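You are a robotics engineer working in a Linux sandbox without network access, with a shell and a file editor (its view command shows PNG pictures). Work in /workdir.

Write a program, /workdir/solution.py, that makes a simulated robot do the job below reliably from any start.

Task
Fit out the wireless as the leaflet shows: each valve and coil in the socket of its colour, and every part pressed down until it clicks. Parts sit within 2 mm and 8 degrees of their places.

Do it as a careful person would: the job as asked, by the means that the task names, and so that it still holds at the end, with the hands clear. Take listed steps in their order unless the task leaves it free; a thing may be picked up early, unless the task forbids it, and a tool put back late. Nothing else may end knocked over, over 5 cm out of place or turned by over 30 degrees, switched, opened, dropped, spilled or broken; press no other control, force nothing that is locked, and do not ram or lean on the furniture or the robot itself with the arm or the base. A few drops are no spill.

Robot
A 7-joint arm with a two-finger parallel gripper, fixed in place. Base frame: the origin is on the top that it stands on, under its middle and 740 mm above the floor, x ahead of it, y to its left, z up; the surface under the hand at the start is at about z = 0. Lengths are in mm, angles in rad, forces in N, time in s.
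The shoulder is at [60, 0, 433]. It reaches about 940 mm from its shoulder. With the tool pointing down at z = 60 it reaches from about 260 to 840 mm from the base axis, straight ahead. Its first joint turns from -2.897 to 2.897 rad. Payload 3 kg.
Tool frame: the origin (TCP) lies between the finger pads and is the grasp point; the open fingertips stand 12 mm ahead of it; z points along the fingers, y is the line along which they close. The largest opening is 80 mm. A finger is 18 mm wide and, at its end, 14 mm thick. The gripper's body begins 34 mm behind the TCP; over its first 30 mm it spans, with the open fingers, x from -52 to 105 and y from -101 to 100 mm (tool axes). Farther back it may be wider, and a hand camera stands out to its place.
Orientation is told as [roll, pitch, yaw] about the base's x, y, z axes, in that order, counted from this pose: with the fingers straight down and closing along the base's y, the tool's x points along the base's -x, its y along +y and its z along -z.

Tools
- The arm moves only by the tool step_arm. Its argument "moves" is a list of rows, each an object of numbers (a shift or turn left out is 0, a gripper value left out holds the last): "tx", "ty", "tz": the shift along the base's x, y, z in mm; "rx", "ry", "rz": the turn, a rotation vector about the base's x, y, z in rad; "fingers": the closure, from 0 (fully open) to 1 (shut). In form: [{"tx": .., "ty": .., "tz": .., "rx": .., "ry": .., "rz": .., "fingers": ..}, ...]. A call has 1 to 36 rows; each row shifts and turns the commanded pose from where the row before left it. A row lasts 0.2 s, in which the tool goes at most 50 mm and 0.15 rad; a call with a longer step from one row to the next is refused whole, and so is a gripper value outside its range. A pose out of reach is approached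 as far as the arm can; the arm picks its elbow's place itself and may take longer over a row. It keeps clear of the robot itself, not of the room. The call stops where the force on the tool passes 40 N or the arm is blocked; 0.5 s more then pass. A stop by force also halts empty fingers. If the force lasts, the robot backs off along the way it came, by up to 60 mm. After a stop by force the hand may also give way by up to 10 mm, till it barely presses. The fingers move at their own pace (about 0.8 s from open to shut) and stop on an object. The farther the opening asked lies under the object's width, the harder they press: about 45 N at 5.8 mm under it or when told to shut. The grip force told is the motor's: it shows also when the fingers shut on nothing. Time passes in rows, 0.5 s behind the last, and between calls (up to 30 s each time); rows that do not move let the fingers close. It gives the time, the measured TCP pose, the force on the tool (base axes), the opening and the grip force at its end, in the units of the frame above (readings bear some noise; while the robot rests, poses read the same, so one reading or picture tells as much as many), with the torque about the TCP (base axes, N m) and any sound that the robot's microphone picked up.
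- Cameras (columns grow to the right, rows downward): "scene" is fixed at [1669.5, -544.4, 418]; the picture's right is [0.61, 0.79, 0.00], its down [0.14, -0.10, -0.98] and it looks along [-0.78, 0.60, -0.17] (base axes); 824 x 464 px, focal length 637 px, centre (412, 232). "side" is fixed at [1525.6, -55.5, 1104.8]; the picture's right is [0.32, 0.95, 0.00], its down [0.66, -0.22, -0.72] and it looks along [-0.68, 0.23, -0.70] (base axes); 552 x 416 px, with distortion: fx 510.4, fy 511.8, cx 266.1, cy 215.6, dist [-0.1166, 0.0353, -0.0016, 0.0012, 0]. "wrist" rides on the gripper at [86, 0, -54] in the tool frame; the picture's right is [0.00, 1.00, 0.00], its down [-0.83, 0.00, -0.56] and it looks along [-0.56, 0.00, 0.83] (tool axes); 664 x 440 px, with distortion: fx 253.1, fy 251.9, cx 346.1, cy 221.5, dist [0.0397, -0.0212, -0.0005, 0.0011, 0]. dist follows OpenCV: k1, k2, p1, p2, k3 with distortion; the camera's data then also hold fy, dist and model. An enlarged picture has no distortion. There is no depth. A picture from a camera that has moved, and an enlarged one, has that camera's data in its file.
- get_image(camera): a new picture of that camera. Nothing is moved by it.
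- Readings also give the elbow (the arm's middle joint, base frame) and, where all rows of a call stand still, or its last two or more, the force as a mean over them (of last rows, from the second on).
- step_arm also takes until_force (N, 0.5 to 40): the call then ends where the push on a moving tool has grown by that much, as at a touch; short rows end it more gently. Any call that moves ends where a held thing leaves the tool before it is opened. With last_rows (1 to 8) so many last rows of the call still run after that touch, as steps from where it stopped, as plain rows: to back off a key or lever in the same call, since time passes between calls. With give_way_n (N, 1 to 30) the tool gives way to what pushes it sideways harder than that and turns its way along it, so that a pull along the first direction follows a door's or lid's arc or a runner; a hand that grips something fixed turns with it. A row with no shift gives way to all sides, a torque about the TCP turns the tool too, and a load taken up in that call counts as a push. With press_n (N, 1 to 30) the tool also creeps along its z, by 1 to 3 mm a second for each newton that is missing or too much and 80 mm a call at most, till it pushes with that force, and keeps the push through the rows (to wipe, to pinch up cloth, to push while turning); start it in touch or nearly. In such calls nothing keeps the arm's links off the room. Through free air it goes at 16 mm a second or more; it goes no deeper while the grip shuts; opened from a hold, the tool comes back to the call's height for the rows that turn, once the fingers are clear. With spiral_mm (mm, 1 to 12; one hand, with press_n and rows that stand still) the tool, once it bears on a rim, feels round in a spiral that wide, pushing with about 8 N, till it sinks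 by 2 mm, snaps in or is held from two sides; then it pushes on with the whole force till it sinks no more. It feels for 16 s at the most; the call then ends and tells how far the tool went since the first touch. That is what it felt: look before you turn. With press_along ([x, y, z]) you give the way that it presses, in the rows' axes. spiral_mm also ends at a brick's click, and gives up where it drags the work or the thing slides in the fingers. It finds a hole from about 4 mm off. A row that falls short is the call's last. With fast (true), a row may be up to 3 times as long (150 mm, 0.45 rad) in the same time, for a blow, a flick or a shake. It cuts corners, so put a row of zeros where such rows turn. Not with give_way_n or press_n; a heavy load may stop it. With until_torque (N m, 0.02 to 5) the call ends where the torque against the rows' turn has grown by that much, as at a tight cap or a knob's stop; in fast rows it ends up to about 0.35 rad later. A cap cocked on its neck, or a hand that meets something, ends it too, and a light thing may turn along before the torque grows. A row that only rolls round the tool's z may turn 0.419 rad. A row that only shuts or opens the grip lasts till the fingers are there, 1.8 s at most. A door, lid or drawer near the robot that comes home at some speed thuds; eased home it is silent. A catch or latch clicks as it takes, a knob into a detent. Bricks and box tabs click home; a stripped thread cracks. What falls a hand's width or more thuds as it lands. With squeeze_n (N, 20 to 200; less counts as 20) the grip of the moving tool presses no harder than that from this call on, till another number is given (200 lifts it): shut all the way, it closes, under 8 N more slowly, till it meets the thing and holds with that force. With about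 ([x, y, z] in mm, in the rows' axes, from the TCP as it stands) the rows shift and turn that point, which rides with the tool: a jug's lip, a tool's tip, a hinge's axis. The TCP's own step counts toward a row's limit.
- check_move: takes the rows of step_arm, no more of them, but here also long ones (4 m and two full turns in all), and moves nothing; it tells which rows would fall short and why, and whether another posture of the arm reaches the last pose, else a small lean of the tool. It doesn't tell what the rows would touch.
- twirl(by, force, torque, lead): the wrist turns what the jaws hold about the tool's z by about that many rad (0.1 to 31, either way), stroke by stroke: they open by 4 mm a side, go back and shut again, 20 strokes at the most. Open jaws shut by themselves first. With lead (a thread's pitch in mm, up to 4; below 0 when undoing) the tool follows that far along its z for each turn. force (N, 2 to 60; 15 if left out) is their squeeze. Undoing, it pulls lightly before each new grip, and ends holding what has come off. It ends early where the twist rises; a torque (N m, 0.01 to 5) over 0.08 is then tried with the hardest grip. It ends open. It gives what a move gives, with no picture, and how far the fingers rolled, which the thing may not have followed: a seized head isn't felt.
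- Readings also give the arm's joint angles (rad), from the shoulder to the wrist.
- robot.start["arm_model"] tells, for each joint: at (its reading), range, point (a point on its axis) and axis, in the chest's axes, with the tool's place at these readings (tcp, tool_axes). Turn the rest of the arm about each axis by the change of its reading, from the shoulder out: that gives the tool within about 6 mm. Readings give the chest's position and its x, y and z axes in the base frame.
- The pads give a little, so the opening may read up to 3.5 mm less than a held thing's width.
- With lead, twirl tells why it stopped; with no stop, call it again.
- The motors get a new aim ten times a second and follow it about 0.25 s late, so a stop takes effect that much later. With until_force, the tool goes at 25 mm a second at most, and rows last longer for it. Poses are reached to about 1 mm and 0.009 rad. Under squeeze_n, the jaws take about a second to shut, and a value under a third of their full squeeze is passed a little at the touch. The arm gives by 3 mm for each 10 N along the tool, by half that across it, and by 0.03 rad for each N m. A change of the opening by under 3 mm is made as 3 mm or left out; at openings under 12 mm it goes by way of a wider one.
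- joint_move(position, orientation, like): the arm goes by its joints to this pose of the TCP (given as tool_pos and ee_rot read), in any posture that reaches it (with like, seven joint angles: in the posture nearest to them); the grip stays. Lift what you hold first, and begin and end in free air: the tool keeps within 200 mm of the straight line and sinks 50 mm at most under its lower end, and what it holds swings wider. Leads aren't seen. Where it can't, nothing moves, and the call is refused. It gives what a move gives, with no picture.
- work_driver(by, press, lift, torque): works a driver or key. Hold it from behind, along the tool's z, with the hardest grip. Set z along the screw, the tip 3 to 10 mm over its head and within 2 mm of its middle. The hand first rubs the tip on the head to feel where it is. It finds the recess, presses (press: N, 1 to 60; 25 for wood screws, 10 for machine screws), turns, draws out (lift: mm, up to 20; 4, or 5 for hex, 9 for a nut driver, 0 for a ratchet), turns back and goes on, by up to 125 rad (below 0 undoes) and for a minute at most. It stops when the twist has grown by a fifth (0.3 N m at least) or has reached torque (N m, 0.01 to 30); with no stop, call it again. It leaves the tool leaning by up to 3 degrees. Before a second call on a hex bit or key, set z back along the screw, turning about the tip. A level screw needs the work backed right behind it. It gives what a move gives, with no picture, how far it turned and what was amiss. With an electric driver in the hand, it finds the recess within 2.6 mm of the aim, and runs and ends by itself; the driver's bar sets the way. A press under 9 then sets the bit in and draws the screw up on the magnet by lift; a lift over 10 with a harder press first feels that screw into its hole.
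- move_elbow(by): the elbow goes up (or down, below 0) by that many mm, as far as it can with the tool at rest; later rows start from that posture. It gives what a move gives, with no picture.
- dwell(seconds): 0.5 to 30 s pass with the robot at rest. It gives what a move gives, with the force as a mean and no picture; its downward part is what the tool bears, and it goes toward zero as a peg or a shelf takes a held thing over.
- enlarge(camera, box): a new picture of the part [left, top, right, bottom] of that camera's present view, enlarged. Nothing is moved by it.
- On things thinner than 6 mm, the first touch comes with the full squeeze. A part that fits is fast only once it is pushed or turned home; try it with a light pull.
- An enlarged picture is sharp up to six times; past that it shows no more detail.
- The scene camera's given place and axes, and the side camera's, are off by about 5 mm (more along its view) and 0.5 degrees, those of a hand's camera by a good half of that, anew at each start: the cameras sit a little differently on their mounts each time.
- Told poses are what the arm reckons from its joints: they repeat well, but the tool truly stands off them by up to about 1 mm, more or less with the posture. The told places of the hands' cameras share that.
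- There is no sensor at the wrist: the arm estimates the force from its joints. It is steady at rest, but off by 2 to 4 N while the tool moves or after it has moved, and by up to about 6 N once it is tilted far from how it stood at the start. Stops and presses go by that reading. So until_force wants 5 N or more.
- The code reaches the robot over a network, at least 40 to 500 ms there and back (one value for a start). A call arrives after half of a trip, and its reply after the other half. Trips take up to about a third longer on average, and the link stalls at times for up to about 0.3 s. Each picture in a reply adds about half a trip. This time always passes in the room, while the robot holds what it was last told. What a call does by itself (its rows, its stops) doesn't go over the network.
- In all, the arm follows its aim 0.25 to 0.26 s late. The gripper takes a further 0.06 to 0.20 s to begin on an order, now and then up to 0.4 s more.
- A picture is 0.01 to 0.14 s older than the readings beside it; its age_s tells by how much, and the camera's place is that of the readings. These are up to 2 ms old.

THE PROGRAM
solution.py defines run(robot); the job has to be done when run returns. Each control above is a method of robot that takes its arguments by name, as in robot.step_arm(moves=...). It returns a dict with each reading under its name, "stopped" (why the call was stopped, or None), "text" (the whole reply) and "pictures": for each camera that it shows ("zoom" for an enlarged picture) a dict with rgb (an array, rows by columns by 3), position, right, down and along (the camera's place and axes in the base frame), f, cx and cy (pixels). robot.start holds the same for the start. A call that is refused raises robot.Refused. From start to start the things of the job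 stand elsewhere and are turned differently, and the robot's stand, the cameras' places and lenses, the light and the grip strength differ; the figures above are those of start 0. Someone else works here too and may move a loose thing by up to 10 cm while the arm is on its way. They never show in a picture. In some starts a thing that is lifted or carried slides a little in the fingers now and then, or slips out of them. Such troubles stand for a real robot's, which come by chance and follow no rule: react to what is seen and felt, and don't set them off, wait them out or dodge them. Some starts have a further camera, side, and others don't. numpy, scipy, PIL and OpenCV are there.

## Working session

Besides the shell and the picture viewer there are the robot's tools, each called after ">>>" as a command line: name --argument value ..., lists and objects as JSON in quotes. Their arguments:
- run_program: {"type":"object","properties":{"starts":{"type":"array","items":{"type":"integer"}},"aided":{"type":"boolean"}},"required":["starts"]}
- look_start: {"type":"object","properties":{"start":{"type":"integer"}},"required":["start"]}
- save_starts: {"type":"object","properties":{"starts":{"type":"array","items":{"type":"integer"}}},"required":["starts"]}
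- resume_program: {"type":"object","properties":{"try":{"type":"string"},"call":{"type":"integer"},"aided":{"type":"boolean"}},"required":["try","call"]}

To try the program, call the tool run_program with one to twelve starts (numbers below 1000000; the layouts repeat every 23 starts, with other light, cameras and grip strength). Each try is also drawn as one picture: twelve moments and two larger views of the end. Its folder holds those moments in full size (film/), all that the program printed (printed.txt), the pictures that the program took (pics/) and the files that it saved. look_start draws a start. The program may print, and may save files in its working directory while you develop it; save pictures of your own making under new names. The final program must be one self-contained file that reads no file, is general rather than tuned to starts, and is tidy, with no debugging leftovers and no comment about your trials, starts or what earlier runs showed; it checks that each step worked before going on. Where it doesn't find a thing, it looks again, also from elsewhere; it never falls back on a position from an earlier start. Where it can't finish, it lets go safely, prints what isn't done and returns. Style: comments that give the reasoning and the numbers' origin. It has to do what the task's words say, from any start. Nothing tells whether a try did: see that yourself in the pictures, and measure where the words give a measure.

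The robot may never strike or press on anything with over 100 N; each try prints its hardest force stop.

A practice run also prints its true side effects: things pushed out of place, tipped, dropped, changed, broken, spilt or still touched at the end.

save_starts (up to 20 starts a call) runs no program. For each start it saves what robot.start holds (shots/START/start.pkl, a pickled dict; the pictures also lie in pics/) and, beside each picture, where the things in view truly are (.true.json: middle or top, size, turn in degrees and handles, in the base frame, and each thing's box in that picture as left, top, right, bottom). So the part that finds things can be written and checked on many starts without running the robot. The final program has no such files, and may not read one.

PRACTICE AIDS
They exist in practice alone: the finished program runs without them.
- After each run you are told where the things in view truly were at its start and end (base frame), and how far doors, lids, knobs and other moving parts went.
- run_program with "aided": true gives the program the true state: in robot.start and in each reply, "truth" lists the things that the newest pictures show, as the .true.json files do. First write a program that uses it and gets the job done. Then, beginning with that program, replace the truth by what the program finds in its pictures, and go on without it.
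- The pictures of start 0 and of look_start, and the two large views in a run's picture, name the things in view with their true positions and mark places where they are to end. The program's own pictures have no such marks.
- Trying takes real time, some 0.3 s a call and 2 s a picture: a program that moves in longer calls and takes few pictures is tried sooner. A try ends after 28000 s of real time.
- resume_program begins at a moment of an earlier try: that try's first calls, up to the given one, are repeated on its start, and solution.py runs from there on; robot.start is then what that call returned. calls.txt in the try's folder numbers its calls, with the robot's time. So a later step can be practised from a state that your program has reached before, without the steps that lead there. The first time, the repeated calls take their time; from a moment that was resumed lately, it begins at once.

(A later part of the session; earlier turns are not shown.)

```bash
cd /workdir; ls -la; ls -la src; wc -l src/*.py
```

```text
total 17124
drwxr-xr-x  7 agent agent     4096 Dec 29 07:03 .
drwxr-xr-x 22 root  root      4096 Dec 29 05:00 ..
-rw-r--r--  1 agent agent      176 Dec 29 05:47 cal0.npy
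-rw-r--r--  1 agent agent     2029 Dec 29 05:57 collect.py
-rw-r--r--  1 agent agent 17314828 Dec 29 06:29 colours.pkl
-rw-r--r--  1 agent agent     2223 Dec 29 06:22 data.py
-rw-r--r--  1 agent agent      850 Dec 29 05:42 e1.py
-rw-r--r--  1 agent agent     1901 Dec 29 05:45 e2.py
-rw-r--r--  1 agent agent     1637 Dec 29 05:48 e3.py
-rw-r--r--  1 agent agent     2113 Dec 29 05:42 explib.py
-rw-r--r--  1 agent agent    37777 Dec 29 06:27 gt.pkl
-rw-r--r--  1 agent agent      490 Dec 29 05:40 list.py
-rw-r--r--  1 agent agent     2365 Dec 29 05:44 meas1.py
-rw-r--r--  1 agent agent     2047 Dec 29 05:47 meas2.py
-rw-r--r--  1 agent agent     2881 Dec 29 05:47 meas3.py
-rw-r--r--  1 agent agent      870 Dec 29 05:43 mont.py
drwxr-xr-x  2 agent agent     4096 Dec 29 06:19 pics
drwxr-xr-x 29 agent agent     4096 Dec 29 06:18 runs
drwxr-xr-x 25 agent agent     4096 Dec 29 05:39 shots
-rw-r--r--  1 agent agent    40743 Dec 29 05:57 solution.py
drwxr-xr-x  2 agent agent     4096 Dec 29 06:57 src
drwxr-xr-x  3 agent agent     4096 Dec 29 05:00 start0
-rw-r--r--  1 agent agent     2027 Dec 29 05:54 t1.py
-rw-r--r--  1 agent agent     1239 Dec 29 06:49 t10.py
-rw-r--r--  1 agent agent     1002 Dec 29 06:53 t11.py
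-rw-r--r--  1 agent agent     1184 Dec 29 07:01 t12.py
-rw-r--r--  1 agent agent      873 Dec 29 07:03 t13.py
-rw-r--r--  1 agent agent     1274 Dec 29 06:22 t2.py
-rw-r--r--  1 agent agent     1459 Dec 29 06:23 t3.py
-rw-r--r--  1 agent agent     1818 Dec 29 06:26 t4.py
-rw-r--r--  1 agent agent      944 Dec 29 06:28 t5.py
-rw-r--r--  1 agent agent     1619 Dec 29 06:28 t6.py
-rw-r--r--  1 agent agent      799 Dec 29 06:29 t7.py
-rw-r--r--  1 agent agent      744 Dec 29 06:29 t8.py
-rw-r--r--  1 agent agent     1142 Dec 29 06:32 t9.py
total 92
drwxr-xr-x 2 agent agent  4096 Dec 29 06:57 .
drwxr-xr-x 7 agent agent  4096 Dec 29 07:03 ..
-rw-r--r-- 1 agent agent  2877 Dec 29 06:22 a_head.py
-rw-r--r-- 1 agent agent  4892 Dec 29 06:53 b_arm.py
-rw-r--r-- 1 agent agent 15815 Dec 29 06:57 c_shapes.py
-rw-r--r-- 1 agent agent  7699 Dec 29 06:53 d_motion.py
-rw-r--r-- 1 agent agent 10367 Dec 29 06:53 e_camera.py
-rw-r--r-- 1 agent agent  7614 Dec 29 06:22 f_fit.py
-rw-r--r-- 1 agent agent 11559 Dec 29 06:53 g_find.py
-rw-r--r-- 1 agent agent 16024 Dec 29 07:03 h_plan.py
   89 src/a_head.py
   96 src/b_arm.py
  287 src/c_shapes.py
  157 src/d_motion.py
  198 src/e_camera.py
  135 src/f_fit.py
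  212 src/g_find.py
  296 src/h_plan.py
 1470 total
```

```bash
cd /workdir; cat src/a_head.py src/b_arm.py src/c_shapes.py
```

```text
"""Fit out the wireless as its leaflet shows.

The program finds the case and the loose parts with the wrist camera, fits a
model of each part to the pictures, and plans every pick and set-down against
a model of the hand, the arm and the table.  Lengths are in mm, angles in rad.
Poses are 4x4 matrices, in the base frame unless their name says otherwise.
"""
import functools
import itertools

import cv2
import numpy as np
from scipy import ndimage
from scipy.optimize import least_squares
from scipy.spatial.transform import Rotation

DEG = np.pi / 180
UP = np.array([0.0, 0.0, 1.0])


# --------------------------------------------------------------------------
# Rigid motions
# --------------------------------------------------------------------------

def turn(axis, angle):
    """Rotation matrices about axis 0, 1 or 2; angle may be an array."""
    angle = np.asarray(angle, float)
    i, j = (axis + 1) % 3, (axis + 2) % 3
    R = np.zeros(angle.shape + (3, 3))
    R[..., axis, axis] = 1
    R[..., i, i] = R[..., j, j] = np.cos(angle)
    R[..., j, i] = np.sin(angle)
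    R[..., i, j] = -np.sin(angle)
    return R


def pose(R=np.eye(3), p=(0, 0, 0)):
    R, p = np.asarray(R, float), np.asarray(p, float)
    T = np.zeros(np.broadcast_shapes(R.shape[:-2], p.shape[:-1]) + (4, 4))
    T[..., :3, :3], T[..., :3, 3], T[..., 3, 3] = R, p, 1
    return T


def inv(T):
    R = np.swapaxes(T[..., :3, :3], -1, -2)
    return pose(R, -np.einsum('...ij,...j->...i', R, T[..., :3, 3]))


def carry(T, points):
    """The points (n, 3) or the point (3,) moved by each of the poses T."""
    points = np.asarray(points, float)
    if points.ndim == 1:
        return T[..., :3, :3] @ points + T[..., :3, 3]
    return points @ np.swapaxes(T[..., :3, :3], -1, -2) + T[..., None, :3, 3]


def shifted(T, by):
    return pose(T[..., :3, :3], T[..., :3, 3] + by)


def small_motion(x):
    """The pose for a shift x[:3] and a rotation vector x[3:6]."""
    return pose(Rotation.from_rotvec(x[..., 3:6]).as_matrix(), x[..., :3])


def difference(A, B):
    """Shift and rotation vector that take pose A to pose B."""
    return B[:3, 3] - A[:3, 3], Rotation.from_matrix(B[:3, :3] @ A[:3, :3].T).as_rotvec()


def unit(v):
    return v / np.maximum(np.linalg.norm(v, axis=-1, keepdims=True), 1e-9)


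def frame_along(z):
    """Rotations whose z axis is z and whose y axis is level."""
    z = unit(np.asarray(z, float))
    return turn(2, np.arctan2(z[..., 1], z[..., 0])) @ turn(1, np.arccos(np.clip(z[..., 2], -1, 1)))


def grid(*axes):
    """All combinations of the values given, one column for each axis."""
    return np.stack(np.meshgrid(*axes, indexing='ij'), -1).reshape(-1, len(axes)).astype(float)


def spaced(low, high, step):
    """From low to high inclusive, at most step apart."""
    return np.linspace(low, high, int(np.ceil(abs(high - low) / step)) + 1)


# --------------------------------------------------------------------------
# The arm: link lengths as robot.start["arm_model"] gives them, at zero readings
# --------------------------------------------------------------------------

SHOULDER = np.array([60.0, 0.0, 433.0])
UPPER_ARM = np.array([82.5, 0.0, 316.0])
FOREARM = np.array([-82.5, 0.0, 384.0])
WRIST_TO_TCP = np.array([-88.0, 0.0, 207.0])
JOINT_LOW = np.array([-2.862, -1.727, -2.862, 0.105, -2.862, -0.575, -3.647])
JOINT_HIGH = np.array([2.862, 1.727, 2.862, 3.036, 2.862, 3.124, 2.076])
FINGERS_DOWN = np.diag([-1.0, 1.0, -1.0])


def links(q):
    """Poses of the upper arm, the elbow, the forearm, the wrist and the tool."""
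    q = np.moveaxis(np.asarray(q, float), -1, 0)
    R3 = turn(2, q[0]) @ turn(1, q[1]) @ turn(2, q[2])
    R4 = R3 @ turn(1, q[3])
    R5 = R4 @ turn(2, q[4])
    R6 = R5 @ turn(1, q[5])
    elbow = SHOULDER + R3 @ UPPER_ARM
    wrist = elbow + R4 @ FOREARM
    return (pose(R3, SHOULDER), pose(R4, elbow), pose(R5, wrist), pose(R6, wrist),
            pose(R6 @ turn(2, q[6]), wrist + R6 @ WRIST_TO_TCP))


def postures(T, step=0.06):
    """Joint angles that reach the tool poses T (n, 4, 4), and the index of each one's pose.

    The last joint is stepped through its range; the other six then follow in
    closed form, since the first three axes meet and so do the fifth and sixth.
    """
    which, q7 = grid(np.arange(len(T)), np.arange(JOINT_LOW[6] + 0.1, JOINT_HIGH[6] - 0.1, step)).T
    which = which.astype(int)
    R6 = T[which, :3, :3] @ turn(2, -q7)
    v = np.einsum('nji,nj->ni', R6, SHOULDER - T[which, :3, 3]) + WRIST_TO_TCP
    a, b = np.linalg.norm(UPPER_ARM), np.linalg.norm(FOREARM)
    bend = np.arctan2(UPPER_ARM[0], UPPER_ARM[2]) - np.arctan2(FOREARM[0], FOREARM[2])
    found = []
    with np.errstate(invalid='ignore', divide='ignore'):
        q4 = bend + np.arccos(((v ** 2).sum(1) - a * a - b * b) / (2 * a * b))
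        m = -FOREARM - turn(1, -q4) @ UPPER_ARM
        for wrist_side in (1, -1):
            q6 = -np.arctan2(v[:, 0], v[:, 2]) + wrist_side * np.arccos(m[:, 2] / np.hypot(v[:, 0], v[:, 2]))
            w = np.einsum('nij,nj->ni', turn(1, q6), v)
            q5 = np.arctan2(0, m[:, 0]) - np.arctan2(w[:, 1], w[:, 0])
            R3 = R6 @ turn(1, -q6) @ turn(2, -q5) @ turn(1, -q4)
            for s in (1, -1):
                q = np.stack([np.arctan2(s * R3[:, 1, 2], s * R3[:, 0, 2]), s * np.arccos(R3[:, 2, 2]),
                              np.arctan2(s * R3[:, 2, 1], -s * R3[:, 2, 0]), q4, q5, q6, q7], 1)
                q = (q - JOINT_LOW) % (2 * np.pi) + JOINT_LOW
                good = (q < JOINT_HIGH).all(1)
                found.append((q[good], which[good]))
    return np.concatenate([f[0] for f in found]), np.concatenate([f[1] for f in found])


def jacobian(q):
    """Tool speed (m and rad) for each joint's speed, for postures (n, 7)."""
    upper, elbow, fore, wrist, tool = links(q)
    axes = np.stack([np.broadcast_to(UP, (len(q), 3)), turn(2, q[:, 0])[:, :, 1], upper[:, :3, 2], elbow[:, :3, 1],
                     fore[:, :3, 2], wrist[:, :3, 1], tool[:, :3, 2]], 1)
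    points = np.stack([T[:, :3, 3] for T in (upper, upper, upper, elbow, fore, wrist, tool)], 1)
    return np.swapaxes(np.concatenate([np.cross(axes, points[:, -1:] - points) / 1000, axes], 2), 1, 2)


def follow(q, T):
    """The postures that the arm comes to from q (n, 7) by short straight moves to T; NaN where it can't."""
    q = q.copy()
    for _ in range(12):
        now = links(q)[-1]
        error = np.concatenate([(T[..., :3, 3] - now[:, :3, 3]) / 1000, Rotation.from_matrix(
            T[..., :3, :3] @ np.swapaxes(now[:, :3, :3], 1, 2)).as_rotvec()], 1)
        J = jacobian(q)
        step = np.swapaxes(J, 1, 2) @ np.linalg.solve(J @ np.swapaxes(J, 1, 2) + 1e-4 * np.eye(6), error[..., None])
        q += step[..., 0] / np.maximum(1, np.abs(step).max(1) / 0.2)
    q[np.abs(error).max(1) > 1e-3] = np.nan
    return q


def awkwardness(q):
    """A cost for postures near a joint's end, or with the elbow swung out."""
    room = np.minimum(q - JOINT_LOW, JOINT_HIGH - q)
    cramped = (np.maximum(0, 0.45 - room) ** 2).sum(1) * 25
    upper = turn(2, q[:, 0]) @ turn(1, q[:, 1]) @ turn(2, q[:, 2])
    out = upper @ UPPER_ARM
    reach = unit(out + upper @ turn(1, q[:, 3]) @ FOREARM.T)
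    out = unit(out - reach * (out * reach).sum(1, keepdims=True))
    swing = np.arccos(np.clip((out * unit(UP - reach * reach[:, 2:])).sum(1), -1, 1))
    return cramped + swing ** 2 + 0.1 * q[:, 2] ** 2 + np.where(room.min(1) < 0.1, np.inf, 0)


def clumsiness(q):
    """A cost for postures near a singularity, where straight moves go wrong."""
    agility = np.linalg.svd(jacobian(q) * np.array([1, 1, 1, 0.3, 0.3, 0.3])[:, None], compute_uv=False)[:, -1]
    return np.where(agility < 0.025, np.inf, 40 * np.maximum(0, 0.08 - agility))

# --------------------------------------------------------------------------
# Shapes.  All sizes were read off enlarged, calibrated wrist pictures.
# --------------------------------------------------------------------------

def box_distance(points, low, high):
    x, y, z = [np.abs(points[..., k] - (low[k] + high[k]) / 2) - (high[k] - low[k]) / 2 for k in range(3)]
    return np.sqrt(x.clip(0) ** 2 + y.clip(0) ** 2 + z.clip(0) ** 2) + np.minimum(np.maximum(np.maximum(x, y), z), 0)


def post_distance(points, x, y, radius, top):
    side, above = np.hypot(points[..., 0] - x, points[..., 1] - y) - radius, points[..., 2] - top
    return np.hypot(np.maximum(side, 0), np.maximum(above, 0)) + np.minimum(np.maximum(side, above), 0)


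def box_faces(low, high, step):
    """Points on a box's faces, with their normals."""
    points, normals = [], []
    for axis, (sign, end) in itertools.product(range(3), ((-1, low), (1, high))):
        face = grid(*[[end[k]] if k == axis else spaced(low[k], high[k], step) for k in range(3)])
        points.append(face)
        normals.append(np.tile(sign * np.eye(3)[axis], (len(face), 1)))
    return np.concatenate(points), np.concatenate(normals)


def box_points(low, high, step):
    return np.unique(box_faces(low, high, step)[0], axis=0)


def ring(radius, z, count):
    a = np.arange(count) * 2 * np.pi / count
    return np.stack([radius * np.cos(a), radius * np.sin(a), np.full(count, float(z))], 1)


PIN_LENGTH, PIN_RADIUS = 11.0, 2.0
PIN_PROFILE = [(-11, 0, 'pin'), (-11, 1, 'pin'), (-9, 2, 'pin'), (0, 2, 'pin')]
FOUR_PINS, TWO_PINS, NO_PINS = ring(8, 0, 4), ring(9.5, 0, 2), np.zeros((0, 3))
# The base hides the pins from the camera until the fingers are tilted by 25 degrees.
PINS_IN_VIEW = ((25, 35, 50, 70), (1.5, 0, 0, 2))
ANY_TILT = ((-80, -20, 10, 50, 80), (4, 1, 0, 0, 3))


class Shape:
    """A turned body with pins and bars; z runs up its axis from the face that it seats on.

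    profile lists (z, radius, colour of the stretch that follows), from the axis at the
    bottom round to the axis at the top.  key is its most telling colour and the height of that.
    grips lists the heights where the pads may take it.  seating gives the tilts of the fingers from its
    axis (degrees) at which it may be seated, with a cost for each.
    """

    def __init__(self, profile, key=None, pins=NO_PINS, bars=(), grips=(), seating=PINS_IN_VIEW):
        self.profile, self.key, self.pins, self.bars = profile, key, pins, bars
        self.grips, self.seating = grips, seating
        self.z, self.r = np.array([p[:2] for p in profile], float).T
        self.top = max([self.z.max()] + [high[2] for _, high in bars])
        self.bottom = -PIN_LENGTH if len(pins) else 0.0
        self.middle = np.array([0, 0, (self.top + self.bottom) / 2])
        self.points, self.normals, self.colours = self.surface(4.0)
        tips = [pins + [0, 0, z] for z in (-PIN_LENGTH, -PIN_LENGTH / 2)]
        self.hull = np.concatenate([self.surface(7.0)[0]] + tips + ([wire_points(7.0)] if bars else []))
        self.reach = np.linalg.norm(self.hull - self.middle, axis=1).max()
        # Distances from the turned body, tabulated over (z, radius) in cells of 0.25 mm.
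        solid = np.zeros((640, 240), np.uint8)
        outline = np.stack([self.r, self.z + 32], 1)
        cv2.fillPoly(solid, [np.round(outline * 4).astype(np.int32)], 1)
        self.table = (ndimage.distance_transform_edt(1 - solid) - ndimage.distance_transform_edt(solid)
                      + np.where(solid, 1.0, 0.0)) / 4

    def surface(self, step):
        """Points about step apart on the body and the bars, with normals and colour names."""
        points, normals, colours = [], [], []
        for (z0, r0, colour), (z1, r1, _) in zip(self.profile, self.profile[1:]):
            length = np.hypot(z1 - z0, r1 - r0)
            rows = max(1, round(length / step))
            for t in (np.arange(rows) + 0.5) / rows if step < 5 else np.arange(rows) / rows:
                r = r0 + t * (r1 - r0)
                count = max(1, round(2 * np.pi * r / step * (min(1, length / step) if step < 5 else 1)))
                points.append(ring(r, z0 + t * (z1 - z0), count))
                normals.append(ring((z1 - z0) / length, (r0 - r1) / length, count))
                colours += [colour] * count
        for low, high in self.bars:
            inset = 2 * (step < 5)
            p, n = box_faces(np.add(low, inset), np.subtract(high, inset), step)
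            points.append(p + inset * n)
            normals.append(n)
            colours += ['beech'] * len(p)
        return np.concatenate(points), np.concatenate(normals), np.array(colours)

    def distance(self, points, pins=True, wires=True):
        """Signed distance from points, given in the shape's frame."""
        z, r = (points[..., 2] + 32) * 4, np.hypot(points[..., 0], points[..., 1]) * 4
        i, j = np.clip(z, 0, 639), np.minimum(r, 239)
        d = self.table[(i + 0.5).astype(int), (j + 0.5).astype(int)]
        beyond = np.hypot(z - i, r - j) / 4
        d = np.where(beyond > 0, np.hypot(d, beyond), d)
        for pin in self.pins if pins else ():
            along = points[..., 2] - np.clip(points[..., 2], PIN_RADIUS - PIN_LENGTH, 0)
            d = np.minimum(d, np.sqrt((points[..., 0] - pin[0]) ** 2 + (points[..., 1] - pin[1]) ** 2 + along ** 2)
                           - PIN_RADIUS)
        for low, high in self.bars:
            d = np.minimum(d, box_distance(points, low, high))
        if self.bars and wires:
            half = WIRES[0] / np.sqrt(2) + 1
            d = np.minimum(d, box_distance((points - [0, 0, CROSS]) @ turn(1, 45 * DEG),
                                           (-half, -1, -half), (half, 1, half)))
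        return d

    def width(self, height):
        """How wide the shape is between pads that are centred at this height."""
        radii = np.interp(height + np.array([-7, 0, 7]), self.z, self.r)
        return 2 * max([radii.max()] + [high[1] for _, high in self.bars])


# The aerial's bars cross at this height; three square turns of wire have these half diagonals.
CROSS, WIRES = 90.0, (40.0, 33.0, 26.0)


def wire_points(step):
    t = spaced(0, 1, step / (WIRES[0] * np.sqrt(2)))
    return np.concatenate([np.stack([sx * WIRES[0] * t, 0 * t, CROSS + sz * WIRES[0] * (1 - t)], 1)
                           for sx in (-1, 1) for sz in (-1, 1)])


def valve(colour, radius, top):
    return Shape([(0, 0, 'brown'), (0, 16, 'brown'), (20, 16, 'brown'), (20, 15, colour), (32, radius, colour),
                  (top - 25, radius, colour), (top - 15, 11.8, 'black'), (top - 5, 11.5, 'black'),
                  (top - 1, 7, 'black'), (top, 0, None)], (colour, top / 2 + 3), FOUR_PINS,
                 grips=[10] + list(spaced(36, top - 27, 4)))


def coil(colour, top):
    return Shape([(0, 0, 'brown'), (0, 16, 'brown'), (20, 16, 'brown'), (20, 19, 'brown'), (24, 19, 'brown'),
                  (24, 18, colour), (top - 4, 18, 'brown'), (top - 4, 19, 'brown'), (top, 19, 'brown'), (top, 0, None)],
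                 (colour, top / 2 + 10), TWO_PINS, grips=[10] + list(spaced(34, top - 14, 4)) + [top - 3])


SHAPES = {
    'grey valve': valve('grey', 16, 68),
    'gold valve': valve('gold', 19, 82),
    'red valve': valve('red', 19, 82),
    'green coil': coil('green', 58),
    'blue coil': coil('blue', 70),
    'can': Shape([(0, 0, 'dark'), (0, 23, 'metal'), (0, 25.5, 'metal'), (90, 25.5, 'metal'), (93, 23.5, 'metal'),
                  (93, 0, None)], ('metal', 46), grips=spaced(40, 80, 8), seating=ANY_TILT),
    'aerial': Shape([(0, 0, 'brown'), (0, 16, 'brown'), (20, 16, 'brown'), (20, 0, None)], ('brown', 10), TWO_PINS,
                    bars=[((-4, -4, 20), (4, 4, 135)), ((-45, -4, CROSS - 4), (45, 4, CROSS + 4))],
                    grips=(10, 33, 37, 112, 124), seating=ANY_TILT),
    'knob': Shape([(0, 0, 'cream'), (0, 27, 'cream'), (2, 27, 'cream'), (2, 13.5, 'brown'), (24, 13.5, 'brown'),
                   (27, 11.5, 'brown'), (27, 0, None)], ('brown', 20), grips=(16, 19, 22), seating=ANY_TILT),
}

# The leaflet's steps 2 to 7; the parts of one step may go in either order.
STEPS = (('grey valve',), ('can',), ('gold valve', 'red valve'), ('aerial',), ('green coil', 'blue coil'), ('knob',))

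# The work board's frame: origin on the table under the board's middle, x along the rack,
# y from the rack to the case.  The case's frame has the same axes, under the case's middle.
BOARD_TOP, RACK_TOP, PANEL_TOP, SOCKET_TOP, SPINDLE_TOP = 10.0, 24.0, 68.0, 80.0, 82.0
CASE_ON_BOARD = pose(p=(0, 65, 0))
CASE_BOX = ((-140, -80, BOARD_TOP), (140, 80, PANEL_TOP))
NAME_PLATE = ((-52, -80.5, 28), (52, -79, 50))
TABLE_BOX = ((-600, -425, -30), (600, 372, 0))
BOARD_BOX = ((-310, -165, 0), (310, 165, BOARD_TOP))
RACK_BOXES = (((-190, -127.5, 0), (190, -82.5, RACK_TOP)), ((220, -42.5, 0), (270, 2.5, RACK_TOP)))
RACK_HOLES = [(x, -105) for x in (-160, -80, 0, 80, 160)] + [(245, -20)]
LEAFLET_BOX = ((160, 168, 0), (580, 362, 266))
LEAFLET_LEAN = 20 * DEG
# Each socket's place on the case, its radius and its colour.
SOCKETS = {'grey valve': (-98, 38, 22, 'grey'), 'gold valve': (-28, 38, 20, 'gold'), 'red valve': (38, 38, 20, 'red'),
           'aerial': (105, 38, 20, 'cream'), 'green coil': (-98, -40, 20, 'green'), 'blue coil': (-28, -40, 20, 'blue')}
SPINDLE = (70, -40)
SEATS = {name: (x, y, SOCKET_TOP) for name, (x, y, _, _) in SOCKETS.items()}
SEATS.update({'can': (-98, 38, PANEL_TOP), 'knob': SPINDLE + (PANEL_TOP,)})
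# The robot's stand in the base frame, and its foot, its column and the pole behind it (x, y, radius, top).
STAND_BOX = ((-195, -142, 68), (150, 214, 101))
ROBOT_POSTS = ((0, 30, 135, 70), (50, 0, 110, 520), (-140, 165, 55, 2000))


def hole_distance(points):
    """Distance of points in the board's frame from the nearest of the rack's holes, below 0 inside one."""
    return np.sqrt(np.min([(points[..., 0] - x) ** 2 + (points[..., 1] - y) ** 2 for x, y in RACK_HOLES], 0)) - 12


@functools.cache
def one_finger():
    """Points on a shut finger in the tool frame: the pad, the slanting shank and the root."""
    tip = box_points((-9, 0, -6), (9, 14, 12), 4.7)
    tip[:, 2] -= np.where((tip[:, 2] > 11) & (np.abs(tip[:, 0]) > 8), 2.5, 0)
    shank = box_points((-10, 8, -22), (10, 15, -6), 6)
    shank[:, 1] += (-6 - shank[:, 2]) * 0.65
    return np.concatenate([tip, shank, box_points((-10.5, 12, -34), (10.5, 26, -22), 7)])


def finger_points(opening):
    one = one_finger() + [0, opening / 2, 0]
    return np.concatenate([one, one * [1, -1, 1]])


def hand_points(step):
    """Points on the gripper's body, the camera on its stalk, the block opposite and the flange."""
    body = box_points((-1, -102, -102), (1, 102, -34), np.minimum(step, 11) * 1.0)
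    body = np.concatenate([body[np.abs(body[:, 0]) > 0.5], grid((-0.5, 0, 0.5), spaced(-102, 102, step), [-34]),
                           grid((-0.5, 0, 0.5), (-102, 102), spaced(-102, -34, step))])
    body[:, 0] *= np.interp(-body[:, 2], (34, 42, 80), (18, 22, 31))
    camera = box_points((-13, -13, -13), (13, 13, 13), step) @ turn(1, -34 * DEG).T + [92.5, 0, -64]
    stalk = box_points((0, -5, -5), (56, 5, 5), step) @ turn(1, -22 * DEG).T + [30, 0, -93]
    flange = [ring(45, z, int(290 / step)) for z in spaced(-155, -106, 2 * step)]
    return np.concatenate([body, camera, stalk, box_points((-52, -17, -84), (-30, 17, -44), step),
                           box_points((-38, -90, -142), (38, -44, -106), 2 * step),
                           box_points((-12, 44, -127), (12, 103, -102), 2 * step)] + flange)


HAND_FINE, HAND_COARSE = hand_points(8), hand_points(24)

# Balls that cover the arm: (index into links(), centre in that link's frame, radius).
ARM_BALLS = ([(3, (-88, 0, z), 52) for z in (40, 0, -35)] + [(3, (-40, 0, 0), 55), (3, (0, -12, 0), 58)]
             + [(2, (0, 72, 0), 60), (2, (0, 70, -60), 52), (2, (0, 55, -125), 50), (2, (0, 20, -190), 66),
                (2, (0, 0, -260), 66), (1, (-50, -20, 70), 75), (1, (0, 40, 0), 72), (1, (0, -40, 0), 72)])


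class World:
    """What stands where: the board, the case and the parts."""

    def __init__(self, board, case, parts=()):
        self.board, self.case, self.parts = board, case, dict(parts)

    def without(self, *names):
        return World(self.board, self.case, {n: T for n, T in self.parts.items() if n not in names})

    def with_part(self, name, T):
        return World(self.board, self.case, {**self.parts, name: T})

    def seat(self, name):
        return self.case @ pose(p=SEATS[name])

    def solids(self):
        """Each thing as (its frame, a box round it in that frame, its distance function)."""
        def box(corners):
            return corners, lambda p: box_distance(p, *corners)

        def post(x, y, r, top):
            return ((x - r, y - r, 0), (x + r, y + r, top)), lambda p: post_distance(p, x, y, r, top)

        def rack(corners):
            return corners, lambda p: np.maximum(box_distance(p, *corners), -hole_distance(p))

        def leaflet(p):
            front = (LEAFLET_BOX[0][1] - p[:, 1]) * np.cos(LEAFLET_LEAN) + p[:, 2] * np.sin(LEAFLET_LEAN)
            return np.maximum(box_distance(p, *LEAFLET_BOX), front)

        on_case = [box(CASE_BOX), post(*SPINDLE, 3, SPINDLE_TOP)] + [post(*s[:3], SOCKET_TOP) for s in SOCKETS.values()]
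        solids = ([(self.board,) + solid for solid in [rack(c) for c in RACK_BOXES] + [(LEAFLET_BOX, leaflet)]]
                  + [(self.case,) + solid for solid in on_case]
                  + [(np.eye(4),) + solid for solid in [box(STAND_BOX)] + [post(*p) for p in ROBOT_POSTS]]
                  + [(T, (SHAPES[n].hull.min(0) - 1, SHAPES[n].hull.max(0) + 1), SHAPES[n].distance)
                     for n, T in self.parts.items()] + [(self.board,) + box(BOARD_BOX)])
        corners = [carry(T, grid(*np.transpose(bounds))) for T, bounds, _ in solids]
        return [(inv(T), c.min(0), c.max(0), measure) for (T, _, measure), c in zip(solids, corners)]

    def distance(self, points, floor=True, within=40.0):
        """Distance of points (..., 3) from the nearest thing; exact only up to `within`."""
        flat = points.reshape(-1, 3)
        x, y, z = np.ascontiguousarray(flat.T, np.float32)
        d = np.minimum(z, within) if floor else np.full(len(z), within, np.float32)
        span = np.array([(c.min(initial=np.inf) - within, c.max(initial=-np.inf) + within) for c in (x, y, z)])
        for to_local, low, high, measure in self.solids if floor else self.solids[:-1]:
            if (low < span[:, 1]).all() and (high > span[:, 0]).all():
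                low, high = (low - within).tolist(), (high + within).tolist()
                near = np.flatnonzero((z < high[2]) & (x > low[0]) & (x < high[0]) & (y > low[1]) & (y < high[1]))
                d[near] = np.minimum(d[near], measure(carry(to_local, flat[near])))
        return d.reshape(points.shape[:-1])

    def gap(self, T, points, **options):
        """The least distance of the points from anything, for each of the poses T."""
        return self.distance(carry(T, points), **options).min(-1)

    def arm_gap(self, q, held=NO_PINS):
        """The least distance of the arm from anything, and of the hand from the arm, for postures (n, 7)."""
        frames = links(q)
        centres = np.stack([carry(frames[k], c) for k, c, _ in ARM_BALLS], 1)
        radii = np.array([r for _, _, r in ARM_BALLS])
        gap = (self.distance(centres, within=120.0) - radii).min(1)
        hand = carry(frames[-1], np.concatenate([HAND_COARSE[HAND_COARSE[:, 2] > -103][::2], held]))
        own = np.linalg.norm(hand[:, :, None] - centres[:, None, 7:10], axis=-1) - radii[7:10]
        return np.minimum(gap, own.min((1, 2)) + 10)
```

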